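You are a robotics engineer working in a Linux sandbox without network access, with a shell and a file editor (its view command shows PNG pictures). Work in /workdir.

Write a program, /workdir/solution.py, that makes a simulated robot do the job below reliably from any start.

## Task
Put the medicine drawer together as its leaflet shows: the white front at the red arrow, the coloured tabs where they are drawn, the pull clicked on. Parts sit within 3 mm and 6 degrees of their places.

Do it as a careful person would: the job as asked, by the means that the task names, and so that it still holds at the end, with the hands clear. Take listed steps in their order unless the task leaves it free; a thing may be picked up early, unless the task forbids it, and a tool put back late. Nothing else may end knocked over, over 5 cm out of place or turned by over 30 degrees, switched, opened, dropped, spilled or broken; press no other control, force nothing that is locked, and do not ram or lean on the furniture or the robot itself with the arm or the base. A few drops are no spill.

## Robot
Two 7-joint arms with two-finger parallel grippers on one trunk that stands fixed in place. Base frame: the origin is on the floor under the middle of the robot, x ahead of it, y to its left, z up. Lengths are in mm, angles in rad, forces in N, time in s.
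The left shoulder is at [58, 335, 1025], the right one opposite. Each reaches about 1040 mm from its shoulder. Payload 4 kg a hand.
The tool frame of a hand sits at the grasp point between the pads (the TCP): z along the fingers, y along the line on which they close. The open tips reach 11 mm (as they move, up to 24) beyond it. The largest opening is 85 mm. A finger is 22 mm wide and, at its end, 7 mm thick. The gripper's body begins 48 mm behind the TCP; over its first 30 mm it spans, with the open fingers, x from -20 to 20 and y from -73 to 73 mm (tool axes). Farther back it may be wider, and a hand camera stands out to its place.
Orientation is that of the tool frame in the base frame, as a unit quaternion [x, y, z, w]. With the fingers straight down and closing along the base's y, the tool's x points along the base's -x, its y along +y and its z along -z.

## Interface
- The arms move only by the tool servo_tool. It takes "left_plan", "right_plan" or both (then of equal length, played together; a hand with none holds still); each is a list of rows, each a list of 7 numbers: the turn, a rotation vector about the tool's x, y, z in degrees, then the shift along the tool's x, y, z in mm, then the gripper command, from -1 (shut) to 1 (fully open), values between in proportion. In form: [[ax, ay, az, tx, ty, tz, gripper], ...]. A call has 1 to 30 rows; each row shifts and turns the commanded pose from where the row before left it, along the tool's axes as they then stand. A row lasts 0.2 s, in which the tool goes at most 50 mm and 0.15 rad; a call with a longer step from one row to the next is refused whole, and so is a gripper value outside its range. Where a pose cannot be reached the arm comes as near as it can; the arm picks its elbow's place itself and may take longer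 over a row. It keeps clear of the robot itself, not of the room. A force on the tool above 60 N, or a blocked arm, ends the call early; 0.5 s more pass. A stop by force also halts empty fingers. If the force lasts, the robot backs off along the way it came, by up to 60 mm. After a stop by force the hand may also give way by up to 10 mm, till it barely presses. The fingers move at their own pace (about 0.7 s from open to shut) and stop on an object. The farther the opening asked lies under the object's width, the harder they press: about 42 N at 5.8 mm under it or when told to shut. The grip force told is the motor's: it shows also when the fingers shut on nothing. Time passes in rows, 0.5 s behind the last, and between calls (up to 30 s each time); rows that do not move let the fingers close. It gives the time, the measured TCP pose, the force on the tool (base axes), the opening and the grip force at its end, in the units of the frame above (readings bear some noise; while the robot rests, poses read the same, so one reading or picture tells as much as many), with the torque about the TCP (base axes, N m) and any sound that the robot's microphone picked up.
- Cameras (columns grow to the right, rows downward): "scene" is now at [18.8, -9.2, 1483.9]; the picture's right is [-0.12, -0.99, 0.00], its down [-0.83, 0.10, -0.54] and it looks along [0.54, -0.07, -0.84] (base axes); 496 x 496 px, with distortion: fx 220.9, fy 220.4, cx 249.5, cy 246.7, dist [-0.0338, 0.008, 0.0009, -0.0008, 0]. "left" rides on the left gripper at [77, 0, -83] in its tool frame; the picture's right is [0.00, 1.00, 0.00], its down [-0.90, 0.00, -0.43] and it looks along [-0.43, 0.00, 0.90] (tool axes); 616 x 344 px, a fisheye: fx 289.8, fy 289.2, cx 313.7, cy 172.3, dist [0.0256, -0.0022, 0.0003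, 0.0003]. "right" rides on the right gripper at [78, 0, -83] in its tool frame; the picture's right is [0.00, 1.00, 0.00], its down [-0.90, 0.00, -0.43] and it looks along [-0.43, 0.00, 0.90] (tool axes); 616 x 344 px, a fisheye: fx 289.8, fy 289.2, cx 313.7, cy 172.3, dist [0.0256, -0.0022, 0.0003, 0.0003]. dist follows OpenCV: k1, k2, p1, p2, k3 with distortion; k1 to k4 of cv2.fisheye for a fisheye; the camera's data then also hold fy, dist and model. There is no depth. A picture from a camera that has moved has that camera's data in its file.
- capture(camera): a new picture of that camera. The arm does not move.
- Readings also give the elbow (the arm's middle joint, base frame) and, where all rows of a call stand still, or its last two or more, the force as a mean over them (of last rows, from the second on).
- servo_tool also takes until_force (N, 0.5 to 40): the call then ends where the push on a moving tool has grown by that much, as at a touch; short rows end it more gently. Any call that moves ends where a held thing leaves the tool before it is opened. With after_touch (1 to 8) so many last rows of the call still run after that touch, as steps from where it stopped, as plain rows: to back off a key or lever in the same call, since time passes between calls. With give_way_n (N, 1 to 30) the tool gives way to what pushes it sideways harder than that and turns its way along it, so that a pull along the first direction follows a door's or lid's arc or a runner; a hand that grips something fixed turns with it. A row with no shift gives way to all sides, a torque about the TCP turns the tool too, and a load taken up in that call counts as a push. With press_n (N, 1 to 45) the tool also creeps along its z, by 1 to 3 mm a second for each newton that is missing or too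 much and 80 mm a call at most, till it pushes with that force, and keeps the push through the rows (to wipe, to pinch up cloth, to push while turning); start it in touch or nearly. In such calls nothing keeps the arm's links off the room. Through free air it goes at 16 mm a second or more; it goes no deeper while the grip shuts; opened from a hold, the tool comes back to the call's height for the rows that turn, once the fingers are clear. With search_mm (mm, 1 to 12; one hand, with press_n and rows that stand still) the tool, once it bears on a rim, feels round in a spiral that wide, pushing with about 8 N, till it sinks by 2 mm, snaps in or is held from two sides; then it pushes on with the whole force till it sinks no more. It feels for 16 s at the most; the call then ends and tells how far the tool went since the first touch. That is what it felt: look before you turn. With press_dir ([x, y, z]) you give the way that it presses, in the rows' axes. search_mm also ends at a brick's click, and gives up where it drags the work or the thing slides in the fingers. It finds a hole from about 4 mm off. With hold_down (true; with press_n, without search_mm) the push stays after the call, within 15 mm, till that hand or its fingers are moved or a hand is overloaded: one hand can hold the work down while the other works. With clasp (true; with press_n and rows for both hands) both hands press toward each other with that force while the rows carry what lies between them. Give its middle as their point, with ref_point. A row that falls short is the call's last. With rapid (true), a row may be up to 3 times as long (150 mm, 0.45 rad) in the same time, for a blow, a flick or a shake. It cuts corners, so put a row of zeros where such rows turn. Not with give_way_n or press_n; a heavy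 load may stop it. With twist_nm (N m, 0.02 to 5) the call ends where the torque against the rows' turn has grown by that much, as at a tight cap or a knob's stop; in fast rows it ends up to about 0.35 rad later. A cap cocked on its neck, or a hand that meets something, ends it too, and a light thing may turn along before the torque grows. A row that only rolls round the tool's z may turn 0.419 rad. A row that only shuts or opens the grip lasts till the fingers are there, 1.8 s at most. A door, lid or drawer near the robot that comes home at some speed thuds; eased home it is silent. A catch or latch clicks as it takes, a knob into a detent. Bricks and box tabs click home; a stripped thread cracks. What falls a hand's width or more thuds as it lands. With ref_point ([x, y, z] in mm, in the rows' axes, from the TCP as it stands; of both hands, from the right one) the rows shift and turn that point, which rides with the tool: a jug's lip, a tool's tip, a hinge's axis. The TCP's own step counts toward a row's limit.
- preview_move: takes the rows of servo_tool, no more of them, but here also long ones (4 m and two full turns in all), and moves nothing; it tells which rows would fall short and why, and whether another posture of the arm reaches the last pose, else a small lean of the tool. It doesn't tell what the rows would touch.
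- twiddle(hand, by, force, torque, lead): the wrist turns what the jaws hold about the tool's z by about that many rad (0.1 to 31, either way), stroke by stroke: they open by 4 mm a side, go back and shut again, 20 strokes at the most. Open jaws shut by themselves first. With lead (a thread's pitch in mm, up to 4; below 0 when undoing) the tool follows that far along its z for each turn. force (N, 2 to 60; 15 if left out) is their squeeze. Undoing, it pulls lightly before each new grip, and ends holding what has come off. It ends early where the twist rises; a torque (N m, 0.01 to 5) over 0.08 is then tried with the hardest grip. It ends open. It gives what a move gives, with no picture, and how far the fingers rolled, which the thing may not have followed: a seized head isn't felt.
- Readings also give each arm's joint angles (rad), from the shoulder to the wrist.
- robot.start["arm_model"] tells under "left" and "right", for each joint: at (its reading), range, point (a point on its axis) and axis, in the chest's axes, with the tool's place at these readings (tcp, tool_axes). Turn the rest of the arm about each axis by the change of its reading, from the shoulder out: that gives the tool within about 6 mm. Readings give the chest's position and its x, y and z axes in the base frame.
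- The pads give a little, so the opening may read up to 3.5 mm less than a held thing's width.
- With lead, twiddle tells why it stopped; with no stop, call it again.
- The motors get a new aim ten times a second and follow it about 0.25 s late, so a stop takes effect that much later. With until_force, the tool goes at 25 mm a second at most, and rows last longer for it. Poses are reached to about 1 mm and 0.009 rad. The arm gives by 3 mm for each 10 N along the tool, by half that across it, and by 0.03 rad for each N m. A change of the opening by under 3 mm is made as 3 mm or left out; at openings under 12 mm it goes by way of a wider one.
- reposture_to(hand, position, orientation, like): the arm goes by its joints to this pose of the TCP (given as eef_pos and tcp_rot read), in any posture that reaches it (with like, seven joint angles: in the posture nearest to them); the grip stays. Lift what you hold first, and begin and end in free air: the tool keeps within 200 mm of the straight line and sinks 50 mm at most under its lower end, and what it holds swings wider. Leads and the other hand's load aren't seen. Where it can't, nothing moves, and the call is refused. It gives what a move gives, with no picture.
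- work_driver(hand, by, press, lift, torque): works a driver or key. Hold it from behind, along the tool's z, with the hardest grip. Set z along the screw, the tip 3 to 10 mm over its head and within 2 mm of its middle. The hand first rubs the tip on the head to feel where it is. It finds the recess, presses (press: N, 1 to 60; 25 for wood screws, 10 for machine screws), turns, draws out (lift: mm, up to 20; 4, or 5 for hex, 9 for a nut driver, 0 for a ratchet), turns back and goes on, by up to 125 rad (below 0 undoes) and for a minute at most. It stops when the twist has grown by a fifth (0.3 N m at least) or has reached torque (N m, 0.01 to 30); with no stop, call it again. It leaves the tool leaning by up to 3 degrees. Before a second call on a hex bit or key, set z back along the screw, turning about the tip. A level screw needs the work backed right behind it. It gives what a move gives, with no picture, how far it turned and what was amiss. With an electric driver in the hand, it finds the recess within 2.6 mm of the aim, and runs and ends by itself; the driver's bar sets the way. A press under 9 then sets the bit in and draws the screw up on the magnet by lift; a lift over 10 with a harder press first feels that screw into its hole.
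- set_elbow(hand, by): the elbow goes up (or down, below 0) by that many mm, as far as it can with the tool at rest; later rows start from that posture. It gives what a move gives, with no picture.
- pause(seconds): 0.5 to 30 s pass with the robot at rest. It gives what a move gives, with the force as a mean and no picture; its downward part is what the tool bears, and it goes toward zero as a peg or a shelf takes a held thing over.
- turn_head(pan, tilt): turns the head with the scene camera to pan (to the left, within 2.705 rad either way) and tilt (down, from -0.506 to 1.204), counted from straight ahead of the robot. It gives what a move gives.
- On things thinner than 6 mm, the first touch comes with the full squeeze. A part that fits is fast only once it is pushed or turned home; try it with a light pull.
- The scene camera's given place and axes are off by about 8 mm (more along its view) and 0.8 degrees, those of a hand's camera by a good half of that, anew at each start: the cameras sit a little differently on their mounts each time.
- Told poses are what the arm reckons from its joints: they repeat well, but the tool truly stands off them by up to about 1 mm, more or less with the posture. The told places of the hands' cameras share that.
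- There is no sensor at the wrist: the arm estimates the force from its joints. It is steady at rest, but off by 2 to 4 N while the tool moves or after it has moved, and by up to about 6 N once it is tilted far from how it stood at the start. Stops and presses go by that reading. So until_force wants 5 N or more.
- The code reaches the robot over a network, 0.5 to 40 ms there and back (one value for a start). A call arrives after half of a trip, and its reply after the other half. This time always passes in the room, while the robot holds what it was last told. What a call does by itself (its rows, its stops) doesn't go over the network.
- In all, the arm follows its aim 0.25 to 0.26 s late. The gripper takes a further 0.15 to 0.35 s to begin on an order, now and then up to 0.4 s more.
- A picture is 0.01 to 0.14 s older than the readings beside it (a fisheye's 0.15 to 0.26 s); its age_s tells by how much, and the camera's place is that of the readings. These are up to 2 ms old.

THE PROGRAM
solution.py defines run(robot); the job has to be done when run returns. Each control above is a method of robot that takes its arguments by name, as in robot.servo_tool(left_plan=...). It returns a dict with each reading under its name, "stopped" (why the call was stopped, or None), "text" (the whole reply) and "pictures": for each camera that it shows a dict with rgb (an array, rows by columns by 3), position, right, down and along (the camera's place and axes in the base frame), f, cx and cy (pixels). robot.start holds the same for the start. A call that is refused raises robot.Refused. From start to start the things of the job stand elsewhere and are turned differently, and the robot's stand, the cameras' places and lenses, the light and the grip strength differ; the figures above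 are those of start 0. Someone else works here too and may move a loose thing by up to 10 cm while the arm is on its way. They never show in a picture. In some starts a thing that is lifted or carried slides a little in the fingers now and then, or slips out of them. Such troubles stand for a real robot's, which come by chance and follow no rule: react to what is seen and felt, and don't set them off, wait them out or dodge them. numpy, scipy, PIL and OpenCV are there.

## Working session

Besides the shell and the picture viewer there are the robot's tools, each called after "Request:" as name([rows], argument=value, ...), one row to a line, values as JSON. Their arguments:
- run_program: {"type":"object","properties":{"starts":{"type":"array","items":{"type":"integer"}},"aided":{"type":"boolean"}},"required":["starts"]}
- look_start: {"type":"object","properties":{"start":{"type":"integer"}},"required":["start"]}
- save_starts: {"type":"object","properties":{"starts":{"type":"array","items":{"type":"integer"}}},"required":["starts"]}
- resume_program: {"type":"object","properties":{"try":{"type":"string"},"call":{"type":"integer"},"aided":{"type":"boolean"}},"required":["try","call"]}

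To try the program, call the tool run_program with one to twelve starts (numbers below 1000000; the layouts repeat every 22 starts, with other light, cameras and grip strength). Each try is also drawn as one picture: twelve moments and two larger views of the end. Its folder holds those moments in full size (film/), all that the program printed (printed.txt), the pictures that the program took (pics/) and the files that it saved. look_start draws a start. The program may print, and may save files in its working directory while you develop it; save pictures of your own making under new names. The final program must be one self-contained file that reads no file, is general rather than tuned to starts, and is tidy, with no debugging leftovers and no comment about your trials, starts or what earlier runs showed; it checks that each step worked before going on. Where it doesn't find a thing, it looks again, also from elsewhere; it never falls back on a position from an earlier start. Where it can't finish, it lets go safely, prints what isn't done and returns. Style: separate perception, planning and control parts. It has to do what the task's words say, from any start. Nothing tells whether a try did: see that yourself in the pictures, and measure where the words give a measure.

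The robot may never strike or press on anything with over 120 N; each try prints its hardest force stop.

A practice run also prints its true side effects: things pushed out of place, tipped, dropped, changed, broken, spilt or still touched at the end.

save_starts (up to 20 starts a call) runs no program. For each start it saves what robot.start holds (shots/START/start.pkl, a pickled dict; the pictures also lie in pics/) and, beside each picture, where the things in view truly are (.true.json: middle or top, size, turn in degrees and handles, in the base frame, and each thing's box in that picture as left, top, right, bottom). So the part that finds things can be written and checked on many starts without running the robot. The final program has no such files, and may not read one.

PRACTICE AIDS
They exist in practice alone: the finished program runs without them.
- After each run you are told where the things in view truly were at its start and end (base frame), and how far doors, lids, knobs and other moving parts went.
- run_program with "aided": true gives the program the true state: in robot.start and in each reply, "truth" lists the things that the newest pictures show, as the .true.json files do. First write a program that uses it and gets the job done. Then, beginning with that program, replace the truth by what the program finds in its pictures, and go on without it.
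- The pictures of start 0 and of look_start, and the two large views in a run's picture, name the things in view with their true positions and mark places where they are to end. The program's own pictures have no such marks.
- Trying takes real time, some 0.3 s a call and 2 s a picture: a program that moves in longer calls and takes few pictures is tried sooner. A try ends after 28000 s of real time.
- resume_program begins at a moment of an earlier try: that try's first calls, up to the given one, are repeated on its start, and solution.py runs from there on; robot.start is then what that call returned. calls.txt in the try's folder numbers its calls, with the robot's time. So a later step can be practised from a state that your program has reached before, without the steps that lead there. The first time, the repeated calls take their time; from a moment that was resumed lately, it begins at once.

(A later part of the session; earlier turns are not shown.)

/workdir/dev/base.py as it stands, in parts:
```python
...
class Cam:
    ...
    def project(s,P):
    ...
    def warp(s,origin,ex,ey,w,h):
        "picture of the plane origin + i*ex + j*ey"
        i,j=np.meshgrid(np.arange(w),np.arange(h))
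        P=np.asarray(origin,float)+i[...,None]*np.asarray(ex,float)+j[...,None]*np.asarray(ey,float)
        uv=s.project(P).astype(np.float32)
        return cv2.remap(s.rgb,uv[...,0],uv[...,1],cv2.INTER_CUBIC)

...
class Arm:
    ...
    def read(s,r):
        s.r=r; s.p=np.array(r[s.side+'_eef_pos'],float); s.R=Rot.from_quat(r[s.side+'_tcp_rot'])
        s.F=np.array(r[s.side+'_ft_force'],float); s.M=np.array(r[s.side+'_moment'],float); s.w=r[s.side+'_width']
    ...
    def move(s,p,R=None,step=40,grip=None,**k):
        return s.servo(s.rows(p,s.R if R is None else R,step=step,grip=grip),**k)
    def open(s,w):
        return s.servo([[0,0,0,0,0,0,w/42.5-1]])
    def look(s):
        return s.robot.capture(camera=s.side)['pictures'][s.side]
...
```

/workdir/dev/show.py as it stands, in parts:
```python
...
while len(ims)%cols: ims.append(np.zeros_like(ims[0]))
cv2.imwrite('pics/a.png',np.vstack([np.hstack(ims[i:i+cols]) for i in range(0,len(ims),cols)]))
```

Request:
run_program(starts=[0])

```text
start 0: the program ran to its end; ended at 9 s after 17 calls; force stops 0; side effects: none; picture: runs/005_start0/film.png
truly, at the start (base frame, mm): drawer front middle [560.0, 225.0, 786.0], turned -90.0 degrees; drawer back middle [620.0, 225.0, 776.0], turned 90.0 degrees; long divider middle [680.0, -115.0, 774.0], turned 0.0 degrees; short divider middle [680.0, 225.0, 774.0], turned -90.0 degrees; red index tab middle [680.0, -180.0, 775.0], turned -90.0 degrees; short divider middle [800.0, 225.0, 774.0], turned -90.0 degrees; yellow index tab middle [740.0, -180.0, 775.0], turned -90.0 degrees; short divider middle [740.0, 225.0, 774.0], turned -90.0 degrees; blue index tab middle [800.0, -180.0, 775.0], turned -90.0 degrees; name plate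 middle [670.0, -248.0, 769.0], turned -90.0 degrees; teal pull middle [580.0, -205.0, 779.0], turned -90.0 degrees; plaster pack middle [565.0, 420.0, 748.0], turned -87.0 degrees; gauze pack middle [640.0, 415.0, 748.0], turned -94.0 degrees; ointment pack middle [715.0, 420.0, 748.0], turned -88.0 degrees
truly, at the end (base frame, mm): drawer front middle [560.0, 225.0, 786.0], turned -90.0 degrees; drawer back middle [620.0, 225.0, 776.0], turned 90.0 degrees; long divider middle [680.0, -115.0, 774.0], turned 0.0 degrees; short divider middle [680.0, 225.0, 774.0], turned -90.0 degrees; red index tab middle [680.0, -180.0, 775.0], turned -90.0 degrees; short divider middle [800.0, 225.0, 774.0], turned -90.0 degrees; yellow index tab middle [740.0, -180.0, 775.0], turned -90.0 degrees; short divider middle [740.0, 225.0, 774.0], turned -90.0 degrees; blue index tab middle [800.0, -180.0, 775.0], turned -90.0 degrees; name plate middle [670.0, -248.0, 769.0], turned -90.0 degrees; teal pull middle [580.0, -205.0, 779.0], turned -90.0 degrees; plaster pack middle [565.0, 420.0, 748.0], turned -87.0 degrees; gauze pack middle [640.0, 415.0, 748.0], turned -94.0 degrees; ointment pack middle [715.0, 420.0, 748.0], turned -88.0 degrees; wipe pack middle [790.0, 415.0, 748.0], turned -92.0 degrees; medicine drawer carcass middle [690.0, 20.0, 778.0], turned -90.0 degrees
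oulder); short by 37.0 mm and 0.07 rad; another posture of the arm reaches the last pose)
770 [549.8 400.6 944.7] [ 0.002  0.001 -1.   ] d 544.8 [0.501, 1.337, 2.044, 1.518, -1.337, 2.042, -3.063] None 6.1
left hand would fall short: row 1, 2, 3, 4, 5, 6, 7 (row 1: joint 6, 7 at its end (1 is at the shoulder); short by 37.0 mm and 0.07 rad; another posture of the arm reaches the last pose)
775 [549.7 400.5 944.7] [ 0.012 -0.    -1.   ] d 542.0 [0.504, 1.335, 2.046, 1.529, -1.34, 2.037, -3.058] None 6.9
left hand would fall short: row 1, 2, 3, 4, 5, 6, 7 (row 1: joint 6, 7 at its end (1 is at the shoulder); short by 38.0 mm and 0.07 rad; another posture of the arm reaches the last pose)
780 [549.8 400.2 943.5] [ 0.011 -0.003 -1.   ] d 541.9 [0.501, 1.346, 2.054, 1.531, -1.349, 2.047, -3.056] None 7.6
left hand would fall short: row 1, 2, 3, 4, 5, 6, 7 (row 1: joint 6, 7 at its end (1 is at the shoulder); short by 38.0 mm and 0.07 rad; no clear posture reaches the last pose from here; it does with the tool turned by [0.0, -0.262, 0.0] rad about the base axes)
785 [549.9 400.1 943.7] [ 0.012 -0.    -1.   ] d 541.7 [0.501, 1.346, 2.054, 1.531, -1.349, 2.047, -3.056] None 8.3
left hand would fall short: row 1, 2, 3, 4, 5, 6, 7 (row 1: joint 6, 7 at its end (1 is at the shoulder); short by 39.0 mm and 0.07 rad; no clear posture reaches the last pose from here; it does with the tool turned by [0.0, -0.262, 0.0] rad about the base axes)
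790 [551.1 400.  942.4] [ 0.009  0.001 -1.   ] d 543.0 [0.501, 1.347, 2.053, 1.527, -1.353, 2.046, -3.06] None 9.1
clock: 9.1
left_eef_pos: [551.1, 400.0, 942.4]
left_tcp_rot: [-0.502, 0.865, -0.002, 0.004]
left_ft_force: [0.9, 0.9, 0.5]
left_moment: [-0.34, 0.12, 0.07]
left_width: 85.3
left_grasp_force: 0.1
left_joint angles: [0.501, 1.347, 2.053, 1.527, -1.353, 2.046, -3.06]
left_elbow: [428.0, 145.1, 1112.8]
left hand out of reach, approached as far as the arm can: row 1 (row 1: joint 6, 7 at its end (1 is at the shoulder); short by 39.0 mm and 0.07 rad)
right_eef_pos: [417.0, -193.7, 1093.8]
right_tcp_rot: [0.0, 1.0, 0.001, 0.001]
right_ft_force: [0.1, 0.1, -0.2]
right_moment: [0.03, 0.06, 0.0]
right_width: 85.3
right_grasp_force: 0.1
right_joint angles: [-0.302, 0.26, -0.867, 1.501, 0.197, 1.471, 2.573]
right_elbow: [156.0, -367.8, 1433.0]
left joints allow a turn about the tool's z of: [6.283, 0.0]
chest position: [0.1, 0.1, 1024.9]
chest axes: [[1.0, 0.0, 0.0], [0.0, 1.0, 0.0], [0.0, 0.0, 1.0]]
head pan, tilt: [-0.124, 1.0]
```

```bash
cd /workdir; cat $(ls -d runs/* | tail -1)/printed.txt
```

```text
start [547.9 400.5 947.7] [ 0.003  0.002 -1.   ] d 543.9 [0.503, 1.335, 2.053, 1.522, -1.332, 2.047, -3.058] None 3.1
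clock: 3.1
left_eef_pos: [547.9, 400.5, 947.7]
left_tcp_rot: [-0.501, 0.865, 0.0, 0.002]
left_ft_force: [0.5, -0.7, 1.0]
left_moment: [0.01, 0.06, 0.14]
left_width: 85.3
left_grasp_force: 0.0
left_joint angles: [0.503, 1.335, 2.053, 1.522, -1.332, 2.047, -3.058]
left_elbow: [426.9, 145.2, 1118.0]
left hand out of reach, approached as far as the arm can: row 9 (row 9: joint 6, 7 at its end (1 is at the shoulder); short by 8.0 mm and 0.035 rad)
right_eef_pos: [417.0, -193.7, 1093.9]
right_tcp_rot: [0.0, 1.0, 0.001, 0.001]
right_ft_force: [0.1, 0.1, -0.2]
right_moment: [0.04, 0.06, 0.0]
right_width: 85.3
right_grasp_force: 0.2
right_joint angles: [-0.302, 0.26, -0.867, 1.501, 0.197, 1.471, 2.573]
right_elbow: [156.0, -367.8, 1433.0]
left joints allow a turn about the tool's z of: [6.283, 0.0]
chest position: [0.1, 0.1, 1024.9]
chest axes: [[1.0, -0.0001, 0.0], [0.0001, 1.0, 0.0], [0.0, 0.0, 1.0]]
head pan, tilt: [-0.124, 1.0]
left hand would fall short: row 1, 2, 3, 4, 5, 6 (row 1: joint 6, 7 at its end (1 is at the shoulder); short by 39.0 mm and 0.087 rad; another posture of the arm reaches the last pose)
740 [547.9 400.6 947. ] [ 0.002  0.001 -1.   ] d 544.1 [0.503, 1.333, 2.049, 1.522, -1.332, 2.046, -3.058] None 3.9
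left hand would fall short: row 1, 2, 3, 4, 5, 6, 7 (row 1: joint 6, 7 at its end (1 is at the shoulder); short by 36.0 mm and 0.07 rad; another posture of the arm reaches the last pose)
760 [548.8 400.7 946.9] [ 0.002  0.001 -1.   ] d 544.9 [0.501, 1.333, 2.047, 1.518, -1.333, 2.046, -3.061] None 4.6
left hand would fall short: row 1, 2, 3, 4, 5, 6, 7 (row 1: joint 6, 7 at its end (1 is at the shoulder); short by 36.0 mm and 0.07 rad; another posture of the arm reaches the last pose)
765 [548.9 400.7 945.9] [ 0.002  0.001 -1.   ] d 544.6 [0.503, 1.335, 2.046, 1.52, -1.333, 2.044, -3.06] None 5.3
left hand would fall short: row 1, 2, 3, 4, 5, 6, 7 (row 1: joint 6, 7 at its end (1 is at the shoulder); short by 37.0 mm and 0.07 rad; another posture of the arm reaches the last pose)
770 [549.8 400.6 944.7] [ 0.002  0.001 -1.   ] d 544.8 [0.501, 1.337, 2.044, 1.518, -1.337, 2.042, -3.063] None 6.1
left hand would fall short: row 1, 2, 3, 4, 5, 6, 7 (row 1: joint 6, 7 at its end (1 is at the shoulder); short by 37.0 mm and 0.07 rad; another posture of the arm reaches the last pose)
775 [549.7 400.5 944.7] [ 0.012 -0.    -1.   ] d 542.0 [0.504, 1.335, 2.046, 1.529, -1.34, 2.037, -3.058] None 6.9
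left hand would fall short: row 1, 2, 3, 4, 5, 6, 7 (row 1: joint 6, 7 at its end (1 is at the shoulder); short by 38.0 mm and 0.07 rad; another posture of the arm reaches the last pose)
780 [549.8 400.2 943.5] [ 0.011 -0.003 -1.   ] d 541.9 [0.501, 1.346, 2.054, 1.531, -1.349, 2.047, -3.056] None 7.6
left hand would fall short: row 1, 2, 3, 4, 5, 6, 7 (row 1: joint 6, 7 at its end (1 is at the shoulder); short by 38.0 mm and 0.07 rad; no clear posture reaches the last pose from here; it does with the tool turned by [0.0, -0.262, 0.0] rad about the base axes)
785 [549.9 400.1 943.7] [ 0.012 -0.    -1.   ] d 541.7 [0.501, 1.346, 2.054, 1.531, -1.349, 2.047, -3.056] None 8.3
left hand would fall short: row 1, 2, 3, 4, 5, 6, 7 (row 1: joint 6, 7 at its end (1 is at the shoulder); short by 39.0 mm and 0.07 rad; no clear posture reaches the last pose from here; it does with the tool turned by [0.0, -0.262, 0.0] rad about the base axes)
790 [551.1 400.  942.4] [ 0.009  0.001 -1.   ] d 543.0 [0.501, 1.347, 2.053, 1.527, -1.353, 2.046, -3.06] None 9.1
clock: 9.1
left_eef_pos: [551.1, 400.0, 942.4]
left_tcp_rot: [-0.502, 0.865, -0.002, 0.004]
left_ft_force: [0.9, 0.9, 0.5]
left_moment: [-0.34, 0.12, 0.07]
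left_width: 85.3
left_grasp_force: 0.1
left_joint angles: [0.501, 1.347, 2.053, 1.527, -1.353, 2.046, -3.06]
left_elbow: [428.0, 145.1, 1112.8]
left hand out of reach, approached as far as the arm can: row 1 (row 1: joint 6, 7 at its end (1 is at the shoulder); short by 39.0 mm and 0.07 rad)
right_eef_pos: [417.0, -193.7, 1093.8]
right_tcp_rot: [0.0, 1.0, 0.001, 0.001]
right_ft_force: [0.1, 0.1, -0.2]
right_moment: [0.03, 0.06, 0.0]
right_width: 85.3
right_grasp_force: 0.1
right_joint angles: [-0.302, 0.26, -0.867, 1.501, 0.197, 1.471, 2.573]
right_elbow: [156.0, -367.8, 1433.0]
left joints allow a turn about the tool's z of: [6.283, 0.0]
chest position: [0.1, 0.1, 1024.9]
chest axes: [[1.0, 0.0, 0.0], [0.0, 1.0, 0.0], [0.0, 0.0, 1.0]]
head pan, tilt: [-0.124, 1.0]
```

```bash
cd /workdir; cat > dev/kin.py <<'EOF'
def rot_about(a,t):
    K=np.array([[0,-a[2],a[1]],[a[2],0,-a[0]],[-a[1],a[0],0]])
    return np.eye(3)+np.sin(t)*K+(1-np.cos(t))*K@K
class Kin:
    def __init__(s,start,side):
        m=start['arm_model'][side]
        C=np.array(start['chest axes'],float).T; c=np.array(start['chest position'],float)
        s.at=np.array(m['at']); s.lo,s.hi=np.array(m['range']).T
        s.pt=np.array(m['point'])@C.T+c; s.ax=np.array(m['axis'])@C.T; s.ax/=np.linalg.norm(s.ax,axis=1,keepdims=True)
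        s.tcp=C@np.array(m['tcp'])+c; s.T=Rot.from_matrix(C@np.array(m['tool_axes']).T).as_matrix()
    def fk(s,q):
        R=np.eye(3); t=np.zeros(3); pts=[]; axs=[]
        for i in range(7):
            pts.append(R@s.pt[i]+t); axs.append(R@s.ax[i])
            Ri=rot_about(s.ax[i],q[i]-s.at[i]); t=t+R@(s.pt[i]-Ri@s.pt[i]); R=R@Ri
        return R@s.tcp+t,R@s.T,np.array(pts),np.array(axs)
    def ik(s,p,R,q,pref=None,it=60,margin=0.05):
        q=np.array(q,float); Rm=R.as_matrix()
        for k in range(it):
            t,T,pts,axs=s.fk(q)
            e=np.r_[(p-t)/300,Rot.from_matrix(Rm@T.T).as_rotvec()]
            J=np.vstack([np.cross(axs,t-pts).T/300,axs.T])
            Ji=J.T@np.linalg.inv(J@J.T+1e-3*np.eye(6)); dq=Ji@e
            if pref is not None and k<it//2: dq+=0.2*(np.eye(7)-Ji@J)@(pref-q)
            elif np.linalg.norm(e)<1e-4: break
            q=np.clip(q+dq*min(1,0.4/np.abs(dq).max()),s.lo+margin,s.hi-margin)
        return q,np.linalg.norm(e)*300
EOF
python3 -c "
exec(open('dev/base.py').read()); exec(open('dev/kin.py').read())
np.set_printoptions(precision=2,suppress=True)
d=pickle.load(open('shots/0/start.pkl','rb'))
for side in ['left','right']:
    K=Kin(d,side)
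    t,T,pts,axs=K.fk(np.zeros(7)); print(t,T);print(pts);print(axs)
    for q4 in [0.035,0.1,0.2,0.3,0.4]:
        t,T,pts,axs=K.fk([0,np.pi/2,0,q4,0,0,0]); w=t-T[:,2]*309.5; print(q4,np.linalg.norm(w-[60,330 if side=='left' else -330,1025]))
K=Kin(d,'left'); print(K.fk([0.501, 1.347, 2.053, 1.527, -1.353, 2.046, -3.06])[0])
for s in range(20):
    d=pickle.load(open(f'shots/{s}/start.pkl','rb'))
    K=Kin(d,'left');t,T,pts,axs=K.fk(np.zeros(7))
    print(s,np.array(d['left_joint angles']),np.array(d['right_joint angles']),t)
"
```

```text
[  60.21  328.7  2069.47] [[-1. -0.  0.]
 [ 0. -1. -0.]
 [ 0. -0.  1.]]
[[  60.17  330.09  896.5 ]
 [  60.15  335.5  1024.9 ]
 [  60.2   341.84 1235.25]
 [  60.23  335.49 1445.65]
 [  60.17  329.11 1654.02]
 [  60.24  328.96 1759.97]
 [  60.26  328.73 1927.37]]
[[ 0.  0. -1.]
 [ 0.  1.  0.]
 [ 0.  0.  1.]
 [ 0.  1.  0.]
 [ 0. -0.  1.]
 [ 0.  1.  0.]
 [ 0. -0.  1.]]
0.035 735.112746995484
0.1 734.3296070314817
0.2 731.6429107204311
0.3 727.1666942399875
0.4 720.9128754948194
[  60.2  -328.63 2069.55] [[-1. -0.  0.]
 [ 0. -1. -0.]
 [ 0. -0.  1.]]
[[  60.03 -329.91  896.5 ]
 [  60.02 -335.26 1024.9 ]
 [  60.01 -341.69 1235.26]
 [  60.07 -335.3  1445.68]
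 [  60.08 -328.9  1654.07]
 [  60.13 -328.75 1760.05]
 [  60.19 -328.58 1927.45]]
[[ 0.  0.  1.]
 [ 0.  1.  0.]
 [-0.  0. -1.]
 [ 0.  1. -0.]
 [-0. -0. -1.]
 [ 0.  1. -0.]
 [-0.  0. -1.]]
0.035 735.0619897855398
0.1 734.2729741174415
0.2 731.5772870989886
0.3 727.0921593740278
0.4 720.8295310807479
[551.61 400.02 942.76]
0 [-0.34  0.41  0.46  1.36 -0.18  1.41 -2.35] [-0.3   0.26 -0.87  1.5   0.2   1.47  2.57] [  60.21  328.7  2069.47]
1 [ 0.11  0.57 -0.54  1.28  0.29  1.36  2.51] [-0.58  0.36 -1.27  1.55  0.35  1.49  2.44] [  60.23  328.55 2069.3 ]
2 [ 0.1   0.6  -0.61  1.25  0.34  1.38  2.46] [-0.5   0.52 -1.15  1.42  0.47  1.5   2.51] [  60.32  328.53 2069.46]
3 [ 0.33  0.39 -0.36  1.33  0.14  1.44  2.46] [-0.89  0.62 -1.58  1.58  0.62  1.57  2.45] [  60.01  328.81 2069.33]
4 [-0.08  0.53 -0.71  1.35  0.34  1.39  2.52] [ 0.39  0.56  0.88  1.36 -0.43  1.42 -2.66] [  60.09  328.53 2069.45]
5 [ 0.15  0.34 -0.51  1.32  0.17  1.52  2.49] [-0.29  0.49 -0.9   1.36  0.38  1.47  2.55] [  59.71  328.59 2069.41]
6 [ 0.11  0.33 -0.52  1.42  0.16  1.43  2.51] [-0.48  0.45 -0.97  1.53  0.38  1.36  2.61] [  59.74  328.78 2069.42]
7 [-0.15  0.57 -0.85  1.36  0.43  1.4   2.45] [-0.56  0.58 -1.22  1.55  0.55  1.4   2.44] [  59.74  328.79 2069.57]
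8 [ 0.24  0.35 -0.42  1.28  0.14  1.54  2.51] [-0.65  0.57 -1.31  1.52  0.55  1.47  2.46] [  60.39  328.42 2069.41]
9 [-0.06  0.37 -0.43  1.44  0.15  1.36  2.77] [-0.43  0.57 -1.06  1.54  0.5   1.33  2.46] [  59.89  328.66 2069.44]
10 [-0.39  0.41  0.38  1.35 -0.15  1.41 -2.38] [-0.4   0.52 -1.05  1.4   0.45  1.48  2.51] [  60.06  328.98 2069.38]
11 [ 0.12  0.57 -0.53  1.25  0.28  1.4   2.51] [-0.67  0.61 -1.44  1.44  0.6   1.6   2.42] [  60.03  328.56 2069.53]
12 [ 0.24  0.33 -0.39  1.32  0.13  1.51  2.52] [-0.74  0.73 -1.4   1.56  0.73  1.46  2.45] [  59.97  328.59 2069.32]
13 [-0.38  0.4   0.39  1.3  -0.15  1.47 -2.38] [-0.58  0.36 -1.28  1.5   0.34  1.54  2.44] [  60.22  328.66 2069.3 ]
14 [ 0.16  0.26 -0.37  1.42  0.09  1.48  2.62] [ 0.61  0.5   1.08  1.46 -0.44  1.44 -2.67] [  60.21  328.64 2069.45]
15 [-0.25  0.41  0.49  1.31 -0.19  1.46 -2.42] [-0.64  0.59 -1.38  1.46  0.58  1.55  2.43] [  59.94  328.61 2069.57]
16 [ 0.03  0.28 -0.54  1.46  0.14  1.44  2.57] [-0.6   0.36 -1.29  1.56  0.34  1.48  2.45] [  60.06  328.52 2069.78]
17 [ 0.42  0.69 -0.38  0.78  0.24  1.71  2.46] [-0.79  0.67 -1.52  1.61  0.67  1.51  2.37] [  60.22  328.61 2069.42]
18 [-0.34  0.41  0.46  1.36 -0.18  1.41 -2.34] [-0.76  0.6  -1.47  1.53  0.6   1.54  2.44] [  60.52  328.6  2069.65]
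19 [ 0.14  0.61 -0.56  1.23  0.31  1.38  2.46] [-0.58  0.61 -1.24  1.59  0.59  1.36  2.41] [  59.81  328.58 2069.29]
```

```bash
cd /workdir; cat > dev/ex.py <<'EOF'
def tool(heading,tilt,lean=0):
    "camera side points to `heading` (deg, 0=+x); fingers swing toward that side by tilt; lean swings them toward +x"
    return Rot.from_euler('y',-lean,degrees=True)*Rot.from_euler('z',heading,degrees=True)*Rot.from_euler('y',180-tilt,degrees=True)*Rot.from_euler('z',180,degrees=True)
def view(target,dist,heading,tilt,lean=0):
    R=tool(heading,tilt,lean); cam=np.asarray(target,float)-R.apply([-0.431,0,0.902])*dist
    return cam-R.apply([77.5,0,-83]),R
def ready(robot,A,K,p,R):
    s=1 if A.side=='left' else -1
    q,e=K.ik(np.array(p,float),R,[0,0.6,0,1.2,0,1.0,0],pref=np.array([0,0.6,0,1.2,0,1.0,0]))
    r=robot.reposture_to(hand=A.side,position=[float(v) for v in p],orientation=[float(v) for v in R.as_quat()],like=[float(v) for v in q]); A.read(r)
    print('ready',A.side,np.round(q,2),round(e,1),r[A.side+'_joint angles'],A.p,r['clock'])
def wrist_d(side,p,R):
    return np.linalg.norm(p-R.apply([0,0,309.5])-np.array([60,330*(1 if side=='left' else -1),1025]))
EOF
cat > dev/explore4.py <<'EOF'
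def run(robot):
    L=Arm(robot,'left'); Rr=Arm(robot,'right'); out={}
    KL=Kin(robot.start,'left'); KR=Kin(robot.start,'right')
    ready(robot,L,KL,[600,300,1000],tool(0,25))
    ready(robot,Rr,KR,[600,-400,1000],tool(0,25))
    def shot(A,name,t,d,h,tilt,lean=0):
        p,R=view(t,d,h,tilt,lean)
        if wrist_d(A.side,p,R)>730 or p[2]<835: print(name,'skip',p,wrist_d(A.side,p,R)); return
        if A.p[2]<880: A.move(A.p+[0,0,880-A.p[2]])
        A.move([p[0],p[1],max(p[2],880)],R)
        r=A.move(p,R)
        print(name,np.round(p),A.p,r[A.side+'_joint angles'],r['stopped'])
        pic=A.look(); pic['tcp']=A.p.copy(); pic['quat']=A.R.as_quat(); pic['side']=A.side; out[name]=pic
    shot(L,'a0',[690,150,770],330,0,25)
    shot(L,'a1',[690,20,780],230,0,25)
    shot(L,'a2',[690,20,780],230,-90,35,10)
    shot(L,'a3',[590,95,806],140,0,25)
    shot(L,'a4',[665,95,806],140,0,25)
    shot(L,'a5',[765,95,806],140,0,25)
    shot(L,'a6',[765,-55,806],140,0,30)
    shot(L,'a7',[615,-55,806],140,0,25)
    shot(L,'a8',[690,-55,790],170,-90,65,5)
    shot(L,'a9',[690,225,780],260,-90,25,8)
    shot(L,'a10',[560,225,821],140,0,25)
    shot(L,'a11',[620,225,801],150,0,25)
    shot(L,'a12',[740,225,797],150,0,25)
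    shot(L,'a13',[560,225,790],190,0,-20)
    shot(L,'a14',[740,225,790],200,0,60)
    shot(L,'a15',[960,100,800],200,0,75)
    shot(L,'a16',[990,100,880],200,0,80)
    L.move([600,450,1000],tool(0,25))
    shot(Rr,'b0',[690,-120,770],330,0,25)
    shot(Rr,'b1',[690,20,780],230,0,25)
    shot(Rr,'b2',[690,20,780],230,90,35,10)
    shot(Rr,'b3',[690,95,790],170,90,65,5)
    shot(Rr,'b4',[680,-115,780],170,90,65,5)
    shot(Rr,'b5',[680,-115,797],170,90,25,5)
    shot(Rr,'b6',[580,-205,799],150,0,25)
    shot(Rr,'b7',[580,-205,790],150,90,70)
    shot(Rr,'b8',[580,-205,790],200,0,-15)
    shot(Rr,'b9',[680,-180,780],150,90,80)
    shot(Rr,'b10',[680,-215,790],160,0,25)
    shot(Rr,'b11',[770,-180,790],160,0,25)
    pickle.dump(out,open('out.pkl','wb'))
EOF
cat dev/base.py dev/kin.py dev/ex.py dev/explore4.py > solution.py; python3 -c "
exec(open('solution.py').read())
np.set_printoptions(precision=2,suppress=True)
print(tool(0,25).as_matrix());print(tool(-90,25,5).as_matrix())"
```

```text
[[ 0.91  0.    0.42]
 [ 0.   -1.    0.  ]
 [ 0.42  0.   -0.91]]
[[-0.04 -1.    0.08]
 [-0.91 -0.   -0.42]
 [ 0.42 -0.09 -0.9 ]]
```

Request:
run_program(starts=[0])

```text
start 0: the program ran to its end; ended at 100 s after 81 calls; force stops 0; side effects: none; picture: runs/006_start0/film.png
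truly, at the start (base frame, mm): drawer front middle [560.0, 225.0, 786.0], turned -90.0 degrees; drawer back middle [620.0, 225.0, 776.0], turned 90.0 degrees; long divider middle [680.0, -115.0, 774.0], turned 0.0 degrees; short divider middle [680.0, 225.0, 774.0], turned -90.0 degrees; red index tab middle [680.0, -180.0, 775.0], turned -90.0 degrees; short divider middle [800.0, 225.0, 774.0], turned -90.0 degrees; yellow index tab middle [740.0, -180.0, 775.0], turned -90.0 degrees; short divider middle [740.0, 225.0, 774.0], turned -90.0 degrees; blue index tab middle [800.0, -180.0, 775.0], turned -90.0 degrees; name plate middle [670.0, -248.0, 769.0], turned -90.0 degrees; teal pull middle [580.0, -205.0, 779.0], turned -90.0 degrees; plaster pack middle [565.0, 420.0, 748.0], turned -87.0 degrees; gauze pack middle [640.0, 415.0, 748.0], turned -94.0 degrees; ointment pack middle [715.0, 420.0, 748.0], turned -88.0 degrees
truly, at the end (base frame, mm): drawer front middle [560.0, 225.0, 786.0], turned -90.0 degrees; drawer back middle [620.0, 225.0, 776.0], turned 90.0 degrees; long divider middle [680.0, -115.0, 774.0], turned 0.0 degrees; short divider middle [680.0, 225.0, 774.0], turned -90.0 degrees; red index tab middle [680.0, -180.0, 775.0], turned -90.0 degrees; short divider middle [800.0, 225.0, 774.0], turned -90.0 degrees; yellow index tab middle [740.0, -180.0, 775.0], turned -90.0 degrees; short divider middle [740.0, 225.0, 774.0], turned -90.0 degrees; blue index tab middle [800.0, -180.0, 775.0], turned -90.0 degrees; name plate middle [670.0, -248.0, 769.0], turned -90.0 degrees; teal pull middle [580.0, -205.0, 779.0], turned -90.0 degrees; medicine drawer carcass middle [690.0, 20.0, 778.0], turned -90.0 degrees; drawer parts board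 middle [680.0, 20.0, 760.0], turned -90.0 degrees; plaster pack middle [565.0, 420.0, 748.0], turned -87.0 degrees; gauze pack middle [640.0, 415.0, 748.0], turned -94.0 degrees; green t-shirt middle [964.0, -289.0, 777.0], its own corners (two of the hem, then the upper outer ends) [[884.0, -289.0, 742.0], [958.0, -278.0, 741.0], [1013.0, -383.0, 741.0], [910.0, -207.0, 741.0]], the middle of its top edge [1048.0, -303.0, 745.0], 19% lying open
648, 0.744, 0.117, 1.333, 0.229, 0.714, -0.723] None
a2 [670.  74. 893.] [670.7  73.7 892.5] [-0.323, 1.077, -1.044, 1.286, 0.428, 0.801, 1.162] None
a3 [556.  95. 838.] [556.1  95.5 836.8] [0.803, 0.632, 0.344, 1.881, 0.093, 0.286, -0.641] None
a4 [631.  95. 838.] [631.4  94.9 837.6] [0.668, 0.73, 0.281, 1.648, 0.058, 0.394, -0.546] None
a5 [731.  95. 838.] [731.4  96.2 838.5] [0.518, 0.887, 0.213, 1.278, 0.023, 0.579, -0.429] None
a6 skip [728.49900407 -55.         834.90157948] 646.7125545150446
a7 [581. -55. 838.] [580.5 -55.6 838.3] [0.981, 0.822, 0.358, 1.454, 0.075, 0.579, -0.827] None
a8 skip [687.74325137  10.53736499 815.79475482] 622.5933960284415
a9 [669. 258. 930.] [668.7 257.4 930.4] [-0.497, 0.904, -0.859, 1.218, 0.239, 1.059, 1.438] None
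a10 [526. 225. 853.] [525.7 225.1 852.7] [0.504, 0.466, 0.269, 2.138, 0.026, 0.134, -0.316] None
a11 [586. 225. 843.] [586.5 225.3 844. ] [0.396, 0.567, 0.197, 1.962, 0.002, 0.194, -0.248] None
a12 [706. 225. 839.] [706.1 225.  838. ] [0.286, 0.766, 0.143, 1.534, -0.028, 0.419, -0.182] None
a13 [594. 225. 872.] [593.4 225.2 871. ] [0.183, 0.977, 0.065, 0.911, -0.105, 1.6, -0.127] None
a14 [660. 225. 846.] [660.5 224.8 845.9] [0.644, 0.871, 0.466, 2.206, -0.129, -0.857, -0.384] None
a15 skip [868.17055021 100.         833.61252968] 569.7239258555386
a16 [896. 100. 905.] [895.4  98.5 906.2] [0.742, 1.218, 0.651, 1.344, -0.572, -0.552, -0.211] None
b0 [ 658. -120.  992.] [ 657.3 -119.9  992.2] [0.463, 0.541, 0.072, 1.395, 0.178, 0.808, -0.497] None
b1 [657.  20. 902.] [656.9  19.3 902.1] [0.71, 0.792, 0.138, 1.232, 0.218, 0.777, -0.761] None
b2 [670. -34. 893.] [670.  -33.7 892.3] [-0.237, 1.065, -1.004, 1.271, 0.419, 0.759, 1.114] None
b3 skip [687.74325137  29.46263501 815.79475482] 626.369991915493
b4 skip [ 677.74325137 -180.53736499  805.79475482] 626.6795009196774
b5 [ 675. -149.  859.] [ 674.2 -148.4  858.2] [-0.311, 1.058, -0.916, 1.213, 0.442, 0.955, 1.171] None
b6 [ 546. -205.  841.] [ 546.4 -204.5  840.4] [0.483, 0.529, 0.202, 2.066, 0.26, 0.145, -0.579] None
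b7 skip [ 580.         -258.54088291  795.81260332] 577.6993521986681
b8 [ 614. -205.  882.] [ 613.6 -205.3  881. ] [0.162, 0.958, -0.077, 0.895, 0.007, 1.543, -0.213] None
b9 skip [ 680.         -233.73682457  776.42702007] 682.5284324091132
b10 [ 646. -215.  842.] [ 647.1 -215.4  842.6] [0.302, 0.663, 0.084, 1.749, 0.188, 0.309, -0.41] None
b11 [ 736. -180.  842.] [ 735.7 -180.   842.4] [0.291, 0.829, 0.047, 1.377, 0.152, 0.513, -0.379] None
```

```bash
cd /workdir; cat > dev/edge.py <<'EOF'
from scipy.ndimage import map_coordinates
def box(x0,x1,y0,y1,z0,z1): return [[x0,y0,z0],[x1,y1,z1]]
class Shape:
    def __init__(s,boxes,pitch=3.0):
        s.boxes=np.sort(np.array(boxes,float),axis=1); P=[];D=[];I=[]
        for bi,(lo,hi) in enumerate(s.boxes):
            for a in range(3):
                b,c=(a+1)%3,(a+2)%3; L=hi[a]-lo[a]; n=max(1,int(round(L/pitch)))
                t=lo[a]+(np.arange(n)+.5)*L/n
                for i in (0,1):
                    for j in (0,1):
                        p=np.zeros((n,3)); p[:,a]=t; p[:,b]=(lo,hi)[i][b]; p[:,c]=(lo,hi)[j][c]
                        e=np.eye(3)*0.05
                        occ=np.array([s.inside(p+u*e[b]+v*e[c]) for u,v in ((1,1),(1,-1),(-1,-1),(-1,1))])
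                        k=occ.sum(0); keep=(k==1)|(k==3)|((k==2)&(occ[0]==occ[2]))
                        P.append(p[keep]); D.append(np.tile(np.eye(3)[a],(keep.sum(),1))); I.append(np.tile([bi,a,i,j],(keep.sum(),1)))
        s.P=np.vstack(P); s.D=np.vstack(D); s.I=np.vstack(I)
    def inside(s,p):
        return ((p[:,None]>s.boxes[:,0])&(p[:,None]<s.boxes[:,1])).all(2).any(1)
    def hides(s,eye,p):
        d=p-eye; L=np.linalg.norm(d,axis=1); d=np.where(np.abs(d)<1e-9,1e-9,d)
        a=(s.boxes[:,0]-eye)/d[:,None]; b=(s.boxes[:,1]-eye)/d[:,None]
        t0=np.minimum(a,b).max(2); t1=np.maximum(a,b).min(2)
        return ((t0<t1-1e-6)&(t0>0)&(t0<1-0.3/L[:,None])).any(1)
def pose(p,yaw=0):
    T=np.eye(4); T[:3,:3]=(yaw if isinstance(yaw,Rot) else Rot.from_euler('z',yaw,degrees=True)).as_matrix(); T[:3,3]=p; return T
def xf(T,p): return p@T[:3,:3].T+T[:3,3]
def visible(cam,scene,k):
    sh,T=scene[k]; P=xf(T,sh.P); uv=cam.project(P); h,w=cam.rgb.shape[:2]
    ok=(uv[:,0]>6)&(uv[:,0]<w-7)&(uv[:,1]>6)&(uv[:,1]<h-7)&((P-cam.pos)@cam.R[:,2]>10)
    for s2,T2 in scene.values():
        Ti=np.linalg.inv(T2); i=np.flatnonzero(ok)
        ok[i[s2.hides(xf(Ti,cam.pos),xf(Ti,P[i]))]]=False
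    return ok
def match(cam,P,D,reach):
    img=cam.smooth if hasattr(cam,'smooth') else None
    if img is None: img=cam.smooth=cv2.GaussianBlur(cam.rgb.astype(np.float32),(0,0),0.7)
    uv=cam.project(P); t=cam.project(P+D*0.5)-uv; t/=np.linalg.norm(t,axis=1,keepdims=True)+1e-12; n=np.c_[-t[:,1],t[:,0]]
    o=np.arange(-reach-1,reach+1.01,0.5)
    prof=0
    for a in (-1.5,0,1.5):
        q=(uv[:,None]+a*t[:,None]+o[None,:,None]*n[:,None]).astype(np.float32)
        prof=prof+cv2.remap(img,q[...,0],q[...,1],cv2.INTER_CUBIC,borderMode=cv2.BORDER_REPLICATE)/3
    g=np.linalg.norm(prof[:,2:]-prof[:,:-2],axis=2); o=o[1:-1]
    peak=(g[:,1:-1]>=g[:,:-2])&(g[:,1:-1]>g[:,2:])
    sc=np.where(peak,np.sqrt(g[:,1:-1])*np.exp(-0.5*(o[1:-1]/(0.7*reach))**2),0)
    j=sc.argmax(1)+1; i=np.arange(len(P)); a,b,c=g[i,j-1],g[i,j],g[i,j+1]
    off=o[j]+0.25*(a-c)/np.minimum(a-2*b+c,-1e-6)
    st=np.where(sc.max(1)>0,b,0); off=np.where(st>0,off,0)
    return uv+off[:,None]*n,n,st
EOF
cat > dev/kit0.py <<'EOF'
def kit():
    gw=[(-100,4.5),(-50,2.5),(0,2.5),(50,2.5),(100,4.5)]
    b=[box(-112,112,-79,79,751,756)]
    for s in (1,-1):
        b.append(box(-112,112,s*74,s*79,756,806)); e=-112
        for c,h in gw: b.append(box(e,c-h,s*70,s*74,756,806)); e=c+h
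        b.append(box(e,112,s*70,s*74,756,806))
    S={}
    S['carc']=Shape(b); S['board']=Shape([box(-170,150,-310,310,740,751)],6)
    S['front']=Shape([box(-4,4,-73.5,73.5,0,50),box(-4,4,-73.5,-25,50,70),box(-4,4,25,73.5,50,70)])
    S['back']=Shape([box(-1,4,-73.5,73.5,0,50),box(-4,-1,-73.5,-2.5,0,50),box(-4,-1,2.5,73.5,0,50)])
    S['short']=Shape([box(-2,2,-73.5,73.5,23,46),box(-2,2,-73.5,-2.5,0,23),box(-2,2,2.5,73.5,0,23)])
    S['long']=Shape([box(-98.5,98.5,-2,2,0,23)]+[box(a,b,-2,2,23,46) for a,b in((-98.5,-52.5),(-47.5,-2.5),(2.5,47.5),(52.5,98.5))])
    S['tab']=Shape([box(-5.5,5.5,-15,15,0,32)])
    S['plate']=Shape([box(-1,1,-25,25,0,36)])
    return S
def scene0(S,b=20):
    sc={'carc':(S['carc'],pose([690,b,0])),'board':(S['board'],pose([690,b,0])),'front':(S['front'],pose([560,b+205,751])),'back':(S['back'],pose([620,b+205,751])),
        'long':(S['long'],pose([680,b-135,751])),'plate':(S['plate'],pose([670,b-268,751]))}
    for i,x in enumerate((680,740,800)):
        sc['s%d'%i]=(S['short'],pose([x,b+205,751])); sc['t%d'%i]=(S['tab'],pose([x,b-200,759]))
    return sc
EOF
cat > dev/cal0.py <<'EOF'
for f in ('base','edge','kit0'): exec(open(f'dev/{f}.py').read())
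from scipy.optimize import least_squares
import copy
np.set_printoptions(precision=2,suppress=True,linewidth=150)
d=pickle.load(open('runs/006_start0/out.pkl','rb'))
S=kit(); sc=scene0(S)
def moved(c,x):
    c2=copy.copy(c); c2.pos=c.pos+c.R@x[:3]; c2.R=c.R@Rot.from_rotvec(np.radians(x[3:6])).as_matrix()
    if len(x)>6: c2.fx=c.fx*(1+x[6]/100); c2.fy=c.fy*(1+x[6]/100)
    return c2
def fit(cams,x,reaches,prior=None):
    for reach in reaches:
        M=[]
        for c in cams:
            c2=moved(c,x); P=[];D=[]
            for k in sc:
                v=visible(c2,sc,k); sh,T=sc[k]
                if k not in('board','carc'): v&=sh.P[:,2]>15
                P.append(xf(T,sh.P[v])); D.append(sh.D[v]@T[:3,:3].T)
            P=np.vstack(P);D=np.vstack(D); q,n,st=match(c2,P,D,reach); ok=st>6
            M.append((c,P[ok],q[ok],n[ok]))
        f=lambda x:np.concatenate([((moved(c,x).project(P)-q)*n).sum(1) for c,P,q,n in M])
        r=least_squares(f,x,loss='cauchy',f_scale=max(0.3,reach/6)); x=r.x
    return x,np.median(np.abs(r.fun))
cal={}
for side in ('left','right'):
    names=[k for k in d if d[k]['side']==side and k!='a16']; cams=[Cam(d[k]) for k in names]
    x,e=fit(cams,np.zeros(6),[12,10,8,6,4,3,2,2]); print(side,x,e)
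    print('with f',fit(cams,np.r_[x,0],[2,2]))
    for k,c in zip(names,cams):
        x2,e=fit([c],x,[4,3,2,2]); print(k,x2-x,round(e,2), c.R@(x2-x)[:3]); cal[k]=moved(c,x2)
    if side=='left': cal['a16']=moved(Cam(d['a16']),x)
pickle.dump({k:v.__dict__ for k,v in cal.items()},open('dev/cal0.pkl','wb'))
EOF
time python3 dev/cal0.py
```

```text
left [-5.69  1.15  2.42 -0.29 -0.29  0.28] 0.38411874187253897
with f (array([-5.63,  1.12,  2.77, -0.3 , -0.3 ,  0.28, -0.12]), np.float64(0.3827686252821439))
a0 [ 0.33  0.69 -0.15  0.08 -0.03 -0.04] 0.19 [-0.69 -0.33  0.15]
a1 [-0.09 -0.16 -0.11  0.04  0.01 -0.05] 0.17 [0.16 0.09 0.11]
a2 [-0.87  0.79 -0.55  0.06 -0.16 -0.18] 0.17 [0.79 0.87 0.56]
a3 [ 0.13 -0.35  0.2  -0.14 -0.12 -0.05] 0.14 [ 0.35 -0.13 -0.21]
a4 [ 0.67 -0.16 -1.84 -0.02 -0.04 -0.01] 0.15 [ 0.17 -0.68  1.83]
a5 [ 0.94 -0.28  0.28 -0.09 -0.06  0.02] 0.16 [ 0.28 -0.94 -0.28]
a7 [-0.46 -0.59  0.21 -0.05  0.01 -0.05] 0.19 [ 0.59  0.46 -0.21]
a9 [ 0.14 -0.04  0.11  0.06  0.02 -0.05] 0.19 [-0.12 -0.04 -0.13]
a10 [ 0.97 -0.47 -1.18 -0.31 -0.12 -0.04] 0.16 [ 0.48 -0.97  1.18]
a11 [-0.49 -0.29 -0.43 -0.25 -0.16 -0.07] 0.15 [0.29 0.48 0.43]
a12 [ 0.19  0.07 -0.03  0.06 -0.05 -0.02] 0.12 [-0.07 -0.19  0.03]
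a13 [ 0.71 -0.55 -0.66 -0.3  -0.16 -0.06] 0.16 [ 0.86 -0.71  0.07]
a14 [ 0.19 -0.5  -0.91 -0.3  -0.26 -0.04] 0.14 [-0.12 -0.19  1.03]
right [-3.9   6.81 -2.57 -0.54  0.05 -0.19] 0.38258186612932
with f (array([-3.78,  6.83, -2.97, -0.53,  0.03, -0.19,  0.14]), np.float64(0.3829142978971063))
b0 [ 0.46  1.5   0.07  0.2  -0.01  0.05] 0.15 [-1.5  -0.47 -0.06]
b1 [ 0.47  0.91  0.36  0.2  -0.09  0.05] 0.15 [-0.91 -0.47 -0.36]
b2 [ 0.78  0.83  0.14  0.24 -0.3   0.05] 0.2 [ 0.82 -0.8  -0.13]
b5 [ 0.75  0.25 -1.59  0.2  -0.19 -0.01] 0.24 [ 0.6  -0.23  1.65]
b6 [-0.28 -0.14  0.   -0.2   0.08  0.04] 0.19 [ 0.14  0.28 -0.  ]
b8 [ 0.53  1.04 -0.86  0.12 -0.04  0.07] 0.2 [-0.23 -0.54  1.33]
b10 [ 1.1   0.84  1.4  -0.14  0.05  0.13] 0.25 [-0.84 -1.11 -1.39]
b11 [-0.18  0.97 -2.41  0.56  0.07  0.05] 0.26 [-0.97  0.17  2.42]
real	0m10.498s
user	0m13.662s
sys	0m0.269s
```

```bash
cd /workdir; cat > dev/rect.py <<'EOF'
for f in ('base','edge','kit0'): exec(open(f'dev/{f}.py').read())
def load(fn):
    out={}
    for k,v in pickle.load(open(fn,'rb')).items():
        c=Cam.__new__(Cam); c.__dict__.update(v); out[k]=c
    return out
def panel(c,origin,ea,eb,ar,br,s=12,label='',tick=5):
    "plane origin+a*ea+b*eb ; a to the right, b up"
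    ea=np.array(ea,float);eb=np.array(eb,float)
    w=int((ar[1]-ar[0])*s);h=int((br[1]-br[0])*s)
    im=c.warp(np.array(origin,float)+ea*ar[0]+eb*br[1],ea/s,-eb/s,w,h)[...,::-1].astype(float)
    im=np.clip((im-np.percentile(im,0.5))/(np.percentile(im,99.7)-np.percentile(im,0.5)),0,1)**0.85*255; im=np.ascontiguousarray(im.astype(np.uint8))
    for a in range(int(np.ceil(ar[0]/tick))*tick,int(ar[1])+1,tick):
        x=int(round((a-ar[0])*s)); cv2.putText(im,str(a),(x+2,h-4),0,0.35,(0,255,255),1)
        for b in range(int(np.ceil(br[0]/tick))*tick,int(br[1])+1,tick):
            y=int(round((br[1]-b)*s)); cv2.drawMarker(im,(x,y),(255,0,255),cv2.MARKER_CROSS,5,1)
    for b in range(int(np.ceil(br[0]/tick))*tick,int(br[1])+1,tick): cv2.putText(im,str(b),(2,int((br[1]-b)*s)-2),0,0.35,(0,255,255),1)
    cv2.putText(im,label,(30,14),0,0.5,(0,255,0),1)
    return im
def sheet(ims,cols,fn='pics/a.png'):
    rows=[]
    for i in range(0,len(ims),cols):
        r=ims[i:i+cols]; h=max(m.shape[0] for m in r)
        rows.append(np.hstack([cv2.copyMakeBorder(m,0,h-m.shape[0]+3,0,3,0) for m in r]))
    w=max(r.shape[1] for r in rows)
    cv2.imwrite(fn,np.vstack([cv2.copyMakeBorder(r,0,0,0,w-r.shape[1],0) for r in rows]))
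EOF
python3 -c "
exec(open('dev/rect.py').read())
C=load('dev/cal0.pkl')
X=[1,0,0];Y=[0,1,0];Z=[0,0,1]
ims=[panel(C['a3'],[690,20,806],X,Y,(-116,-40),(64,84),20,'a3 top'),
panel(C['a5'],[690,20,806],X,Y,(40,116),(64,84),20,'a5 top'),
panel(C['a7'],[690,20,806],X,Y,(-116,-40),(-84,-64),20,'a7 top')]
sheet(ims,1)
"
```

```text
(no output)
```

View /workdir/pics/a.png

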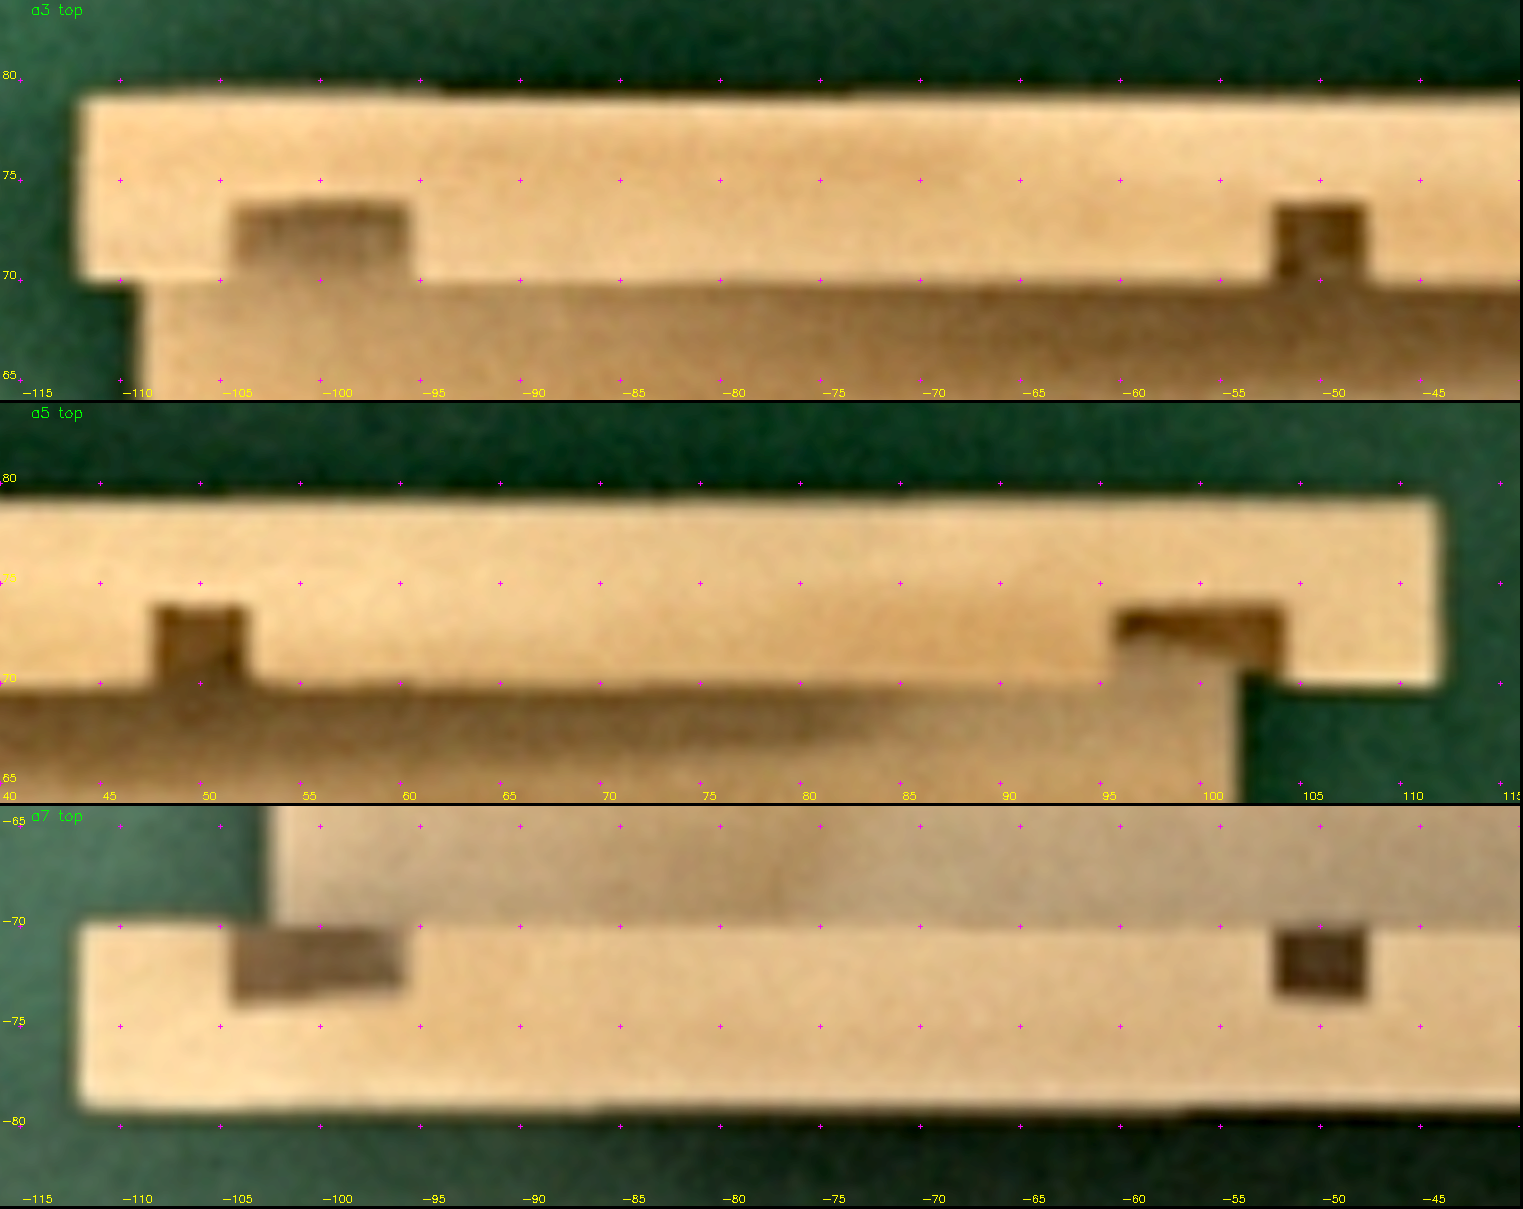

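```bash
cd /workdir; python3 -c "
exec(open('dev/rect.py').read())
C=load('dev/cal0.pkl')
X=[1,0,0];Y=[0,1,0];Z=[0,0,1]
mY=[0,-1,0]
ims=[panel(C['b6'],[580,-205,799],mY,X,(-40,40),(-28,24),10,'pull top'),
panel(C['b8'],[581,-205,0],mY,Z,(-40,40),(748,806),10,'pull b8'),
panel(C['a11'],[620,225,801],mY,X,(-40,40),(-10,10),10,'back top'),
panel(C['a10'],[560,225,821],mY,X,(-40,40),(-10,10),10,'front top'),
panel(C['a14'],[738,225,751],mY,Z,(-20,80),(-2,50),8,'short'),
panel(C['a13'],[564,225,751],mY,Z,(-20,80),(-2,75),8,'front rear'),
panel(C['b5'],[680,-115,797],X,Y,(-100,100),(-14,14),8,'long top'),
]
sheet(ims,2)
"
```

```text
(no output)
```

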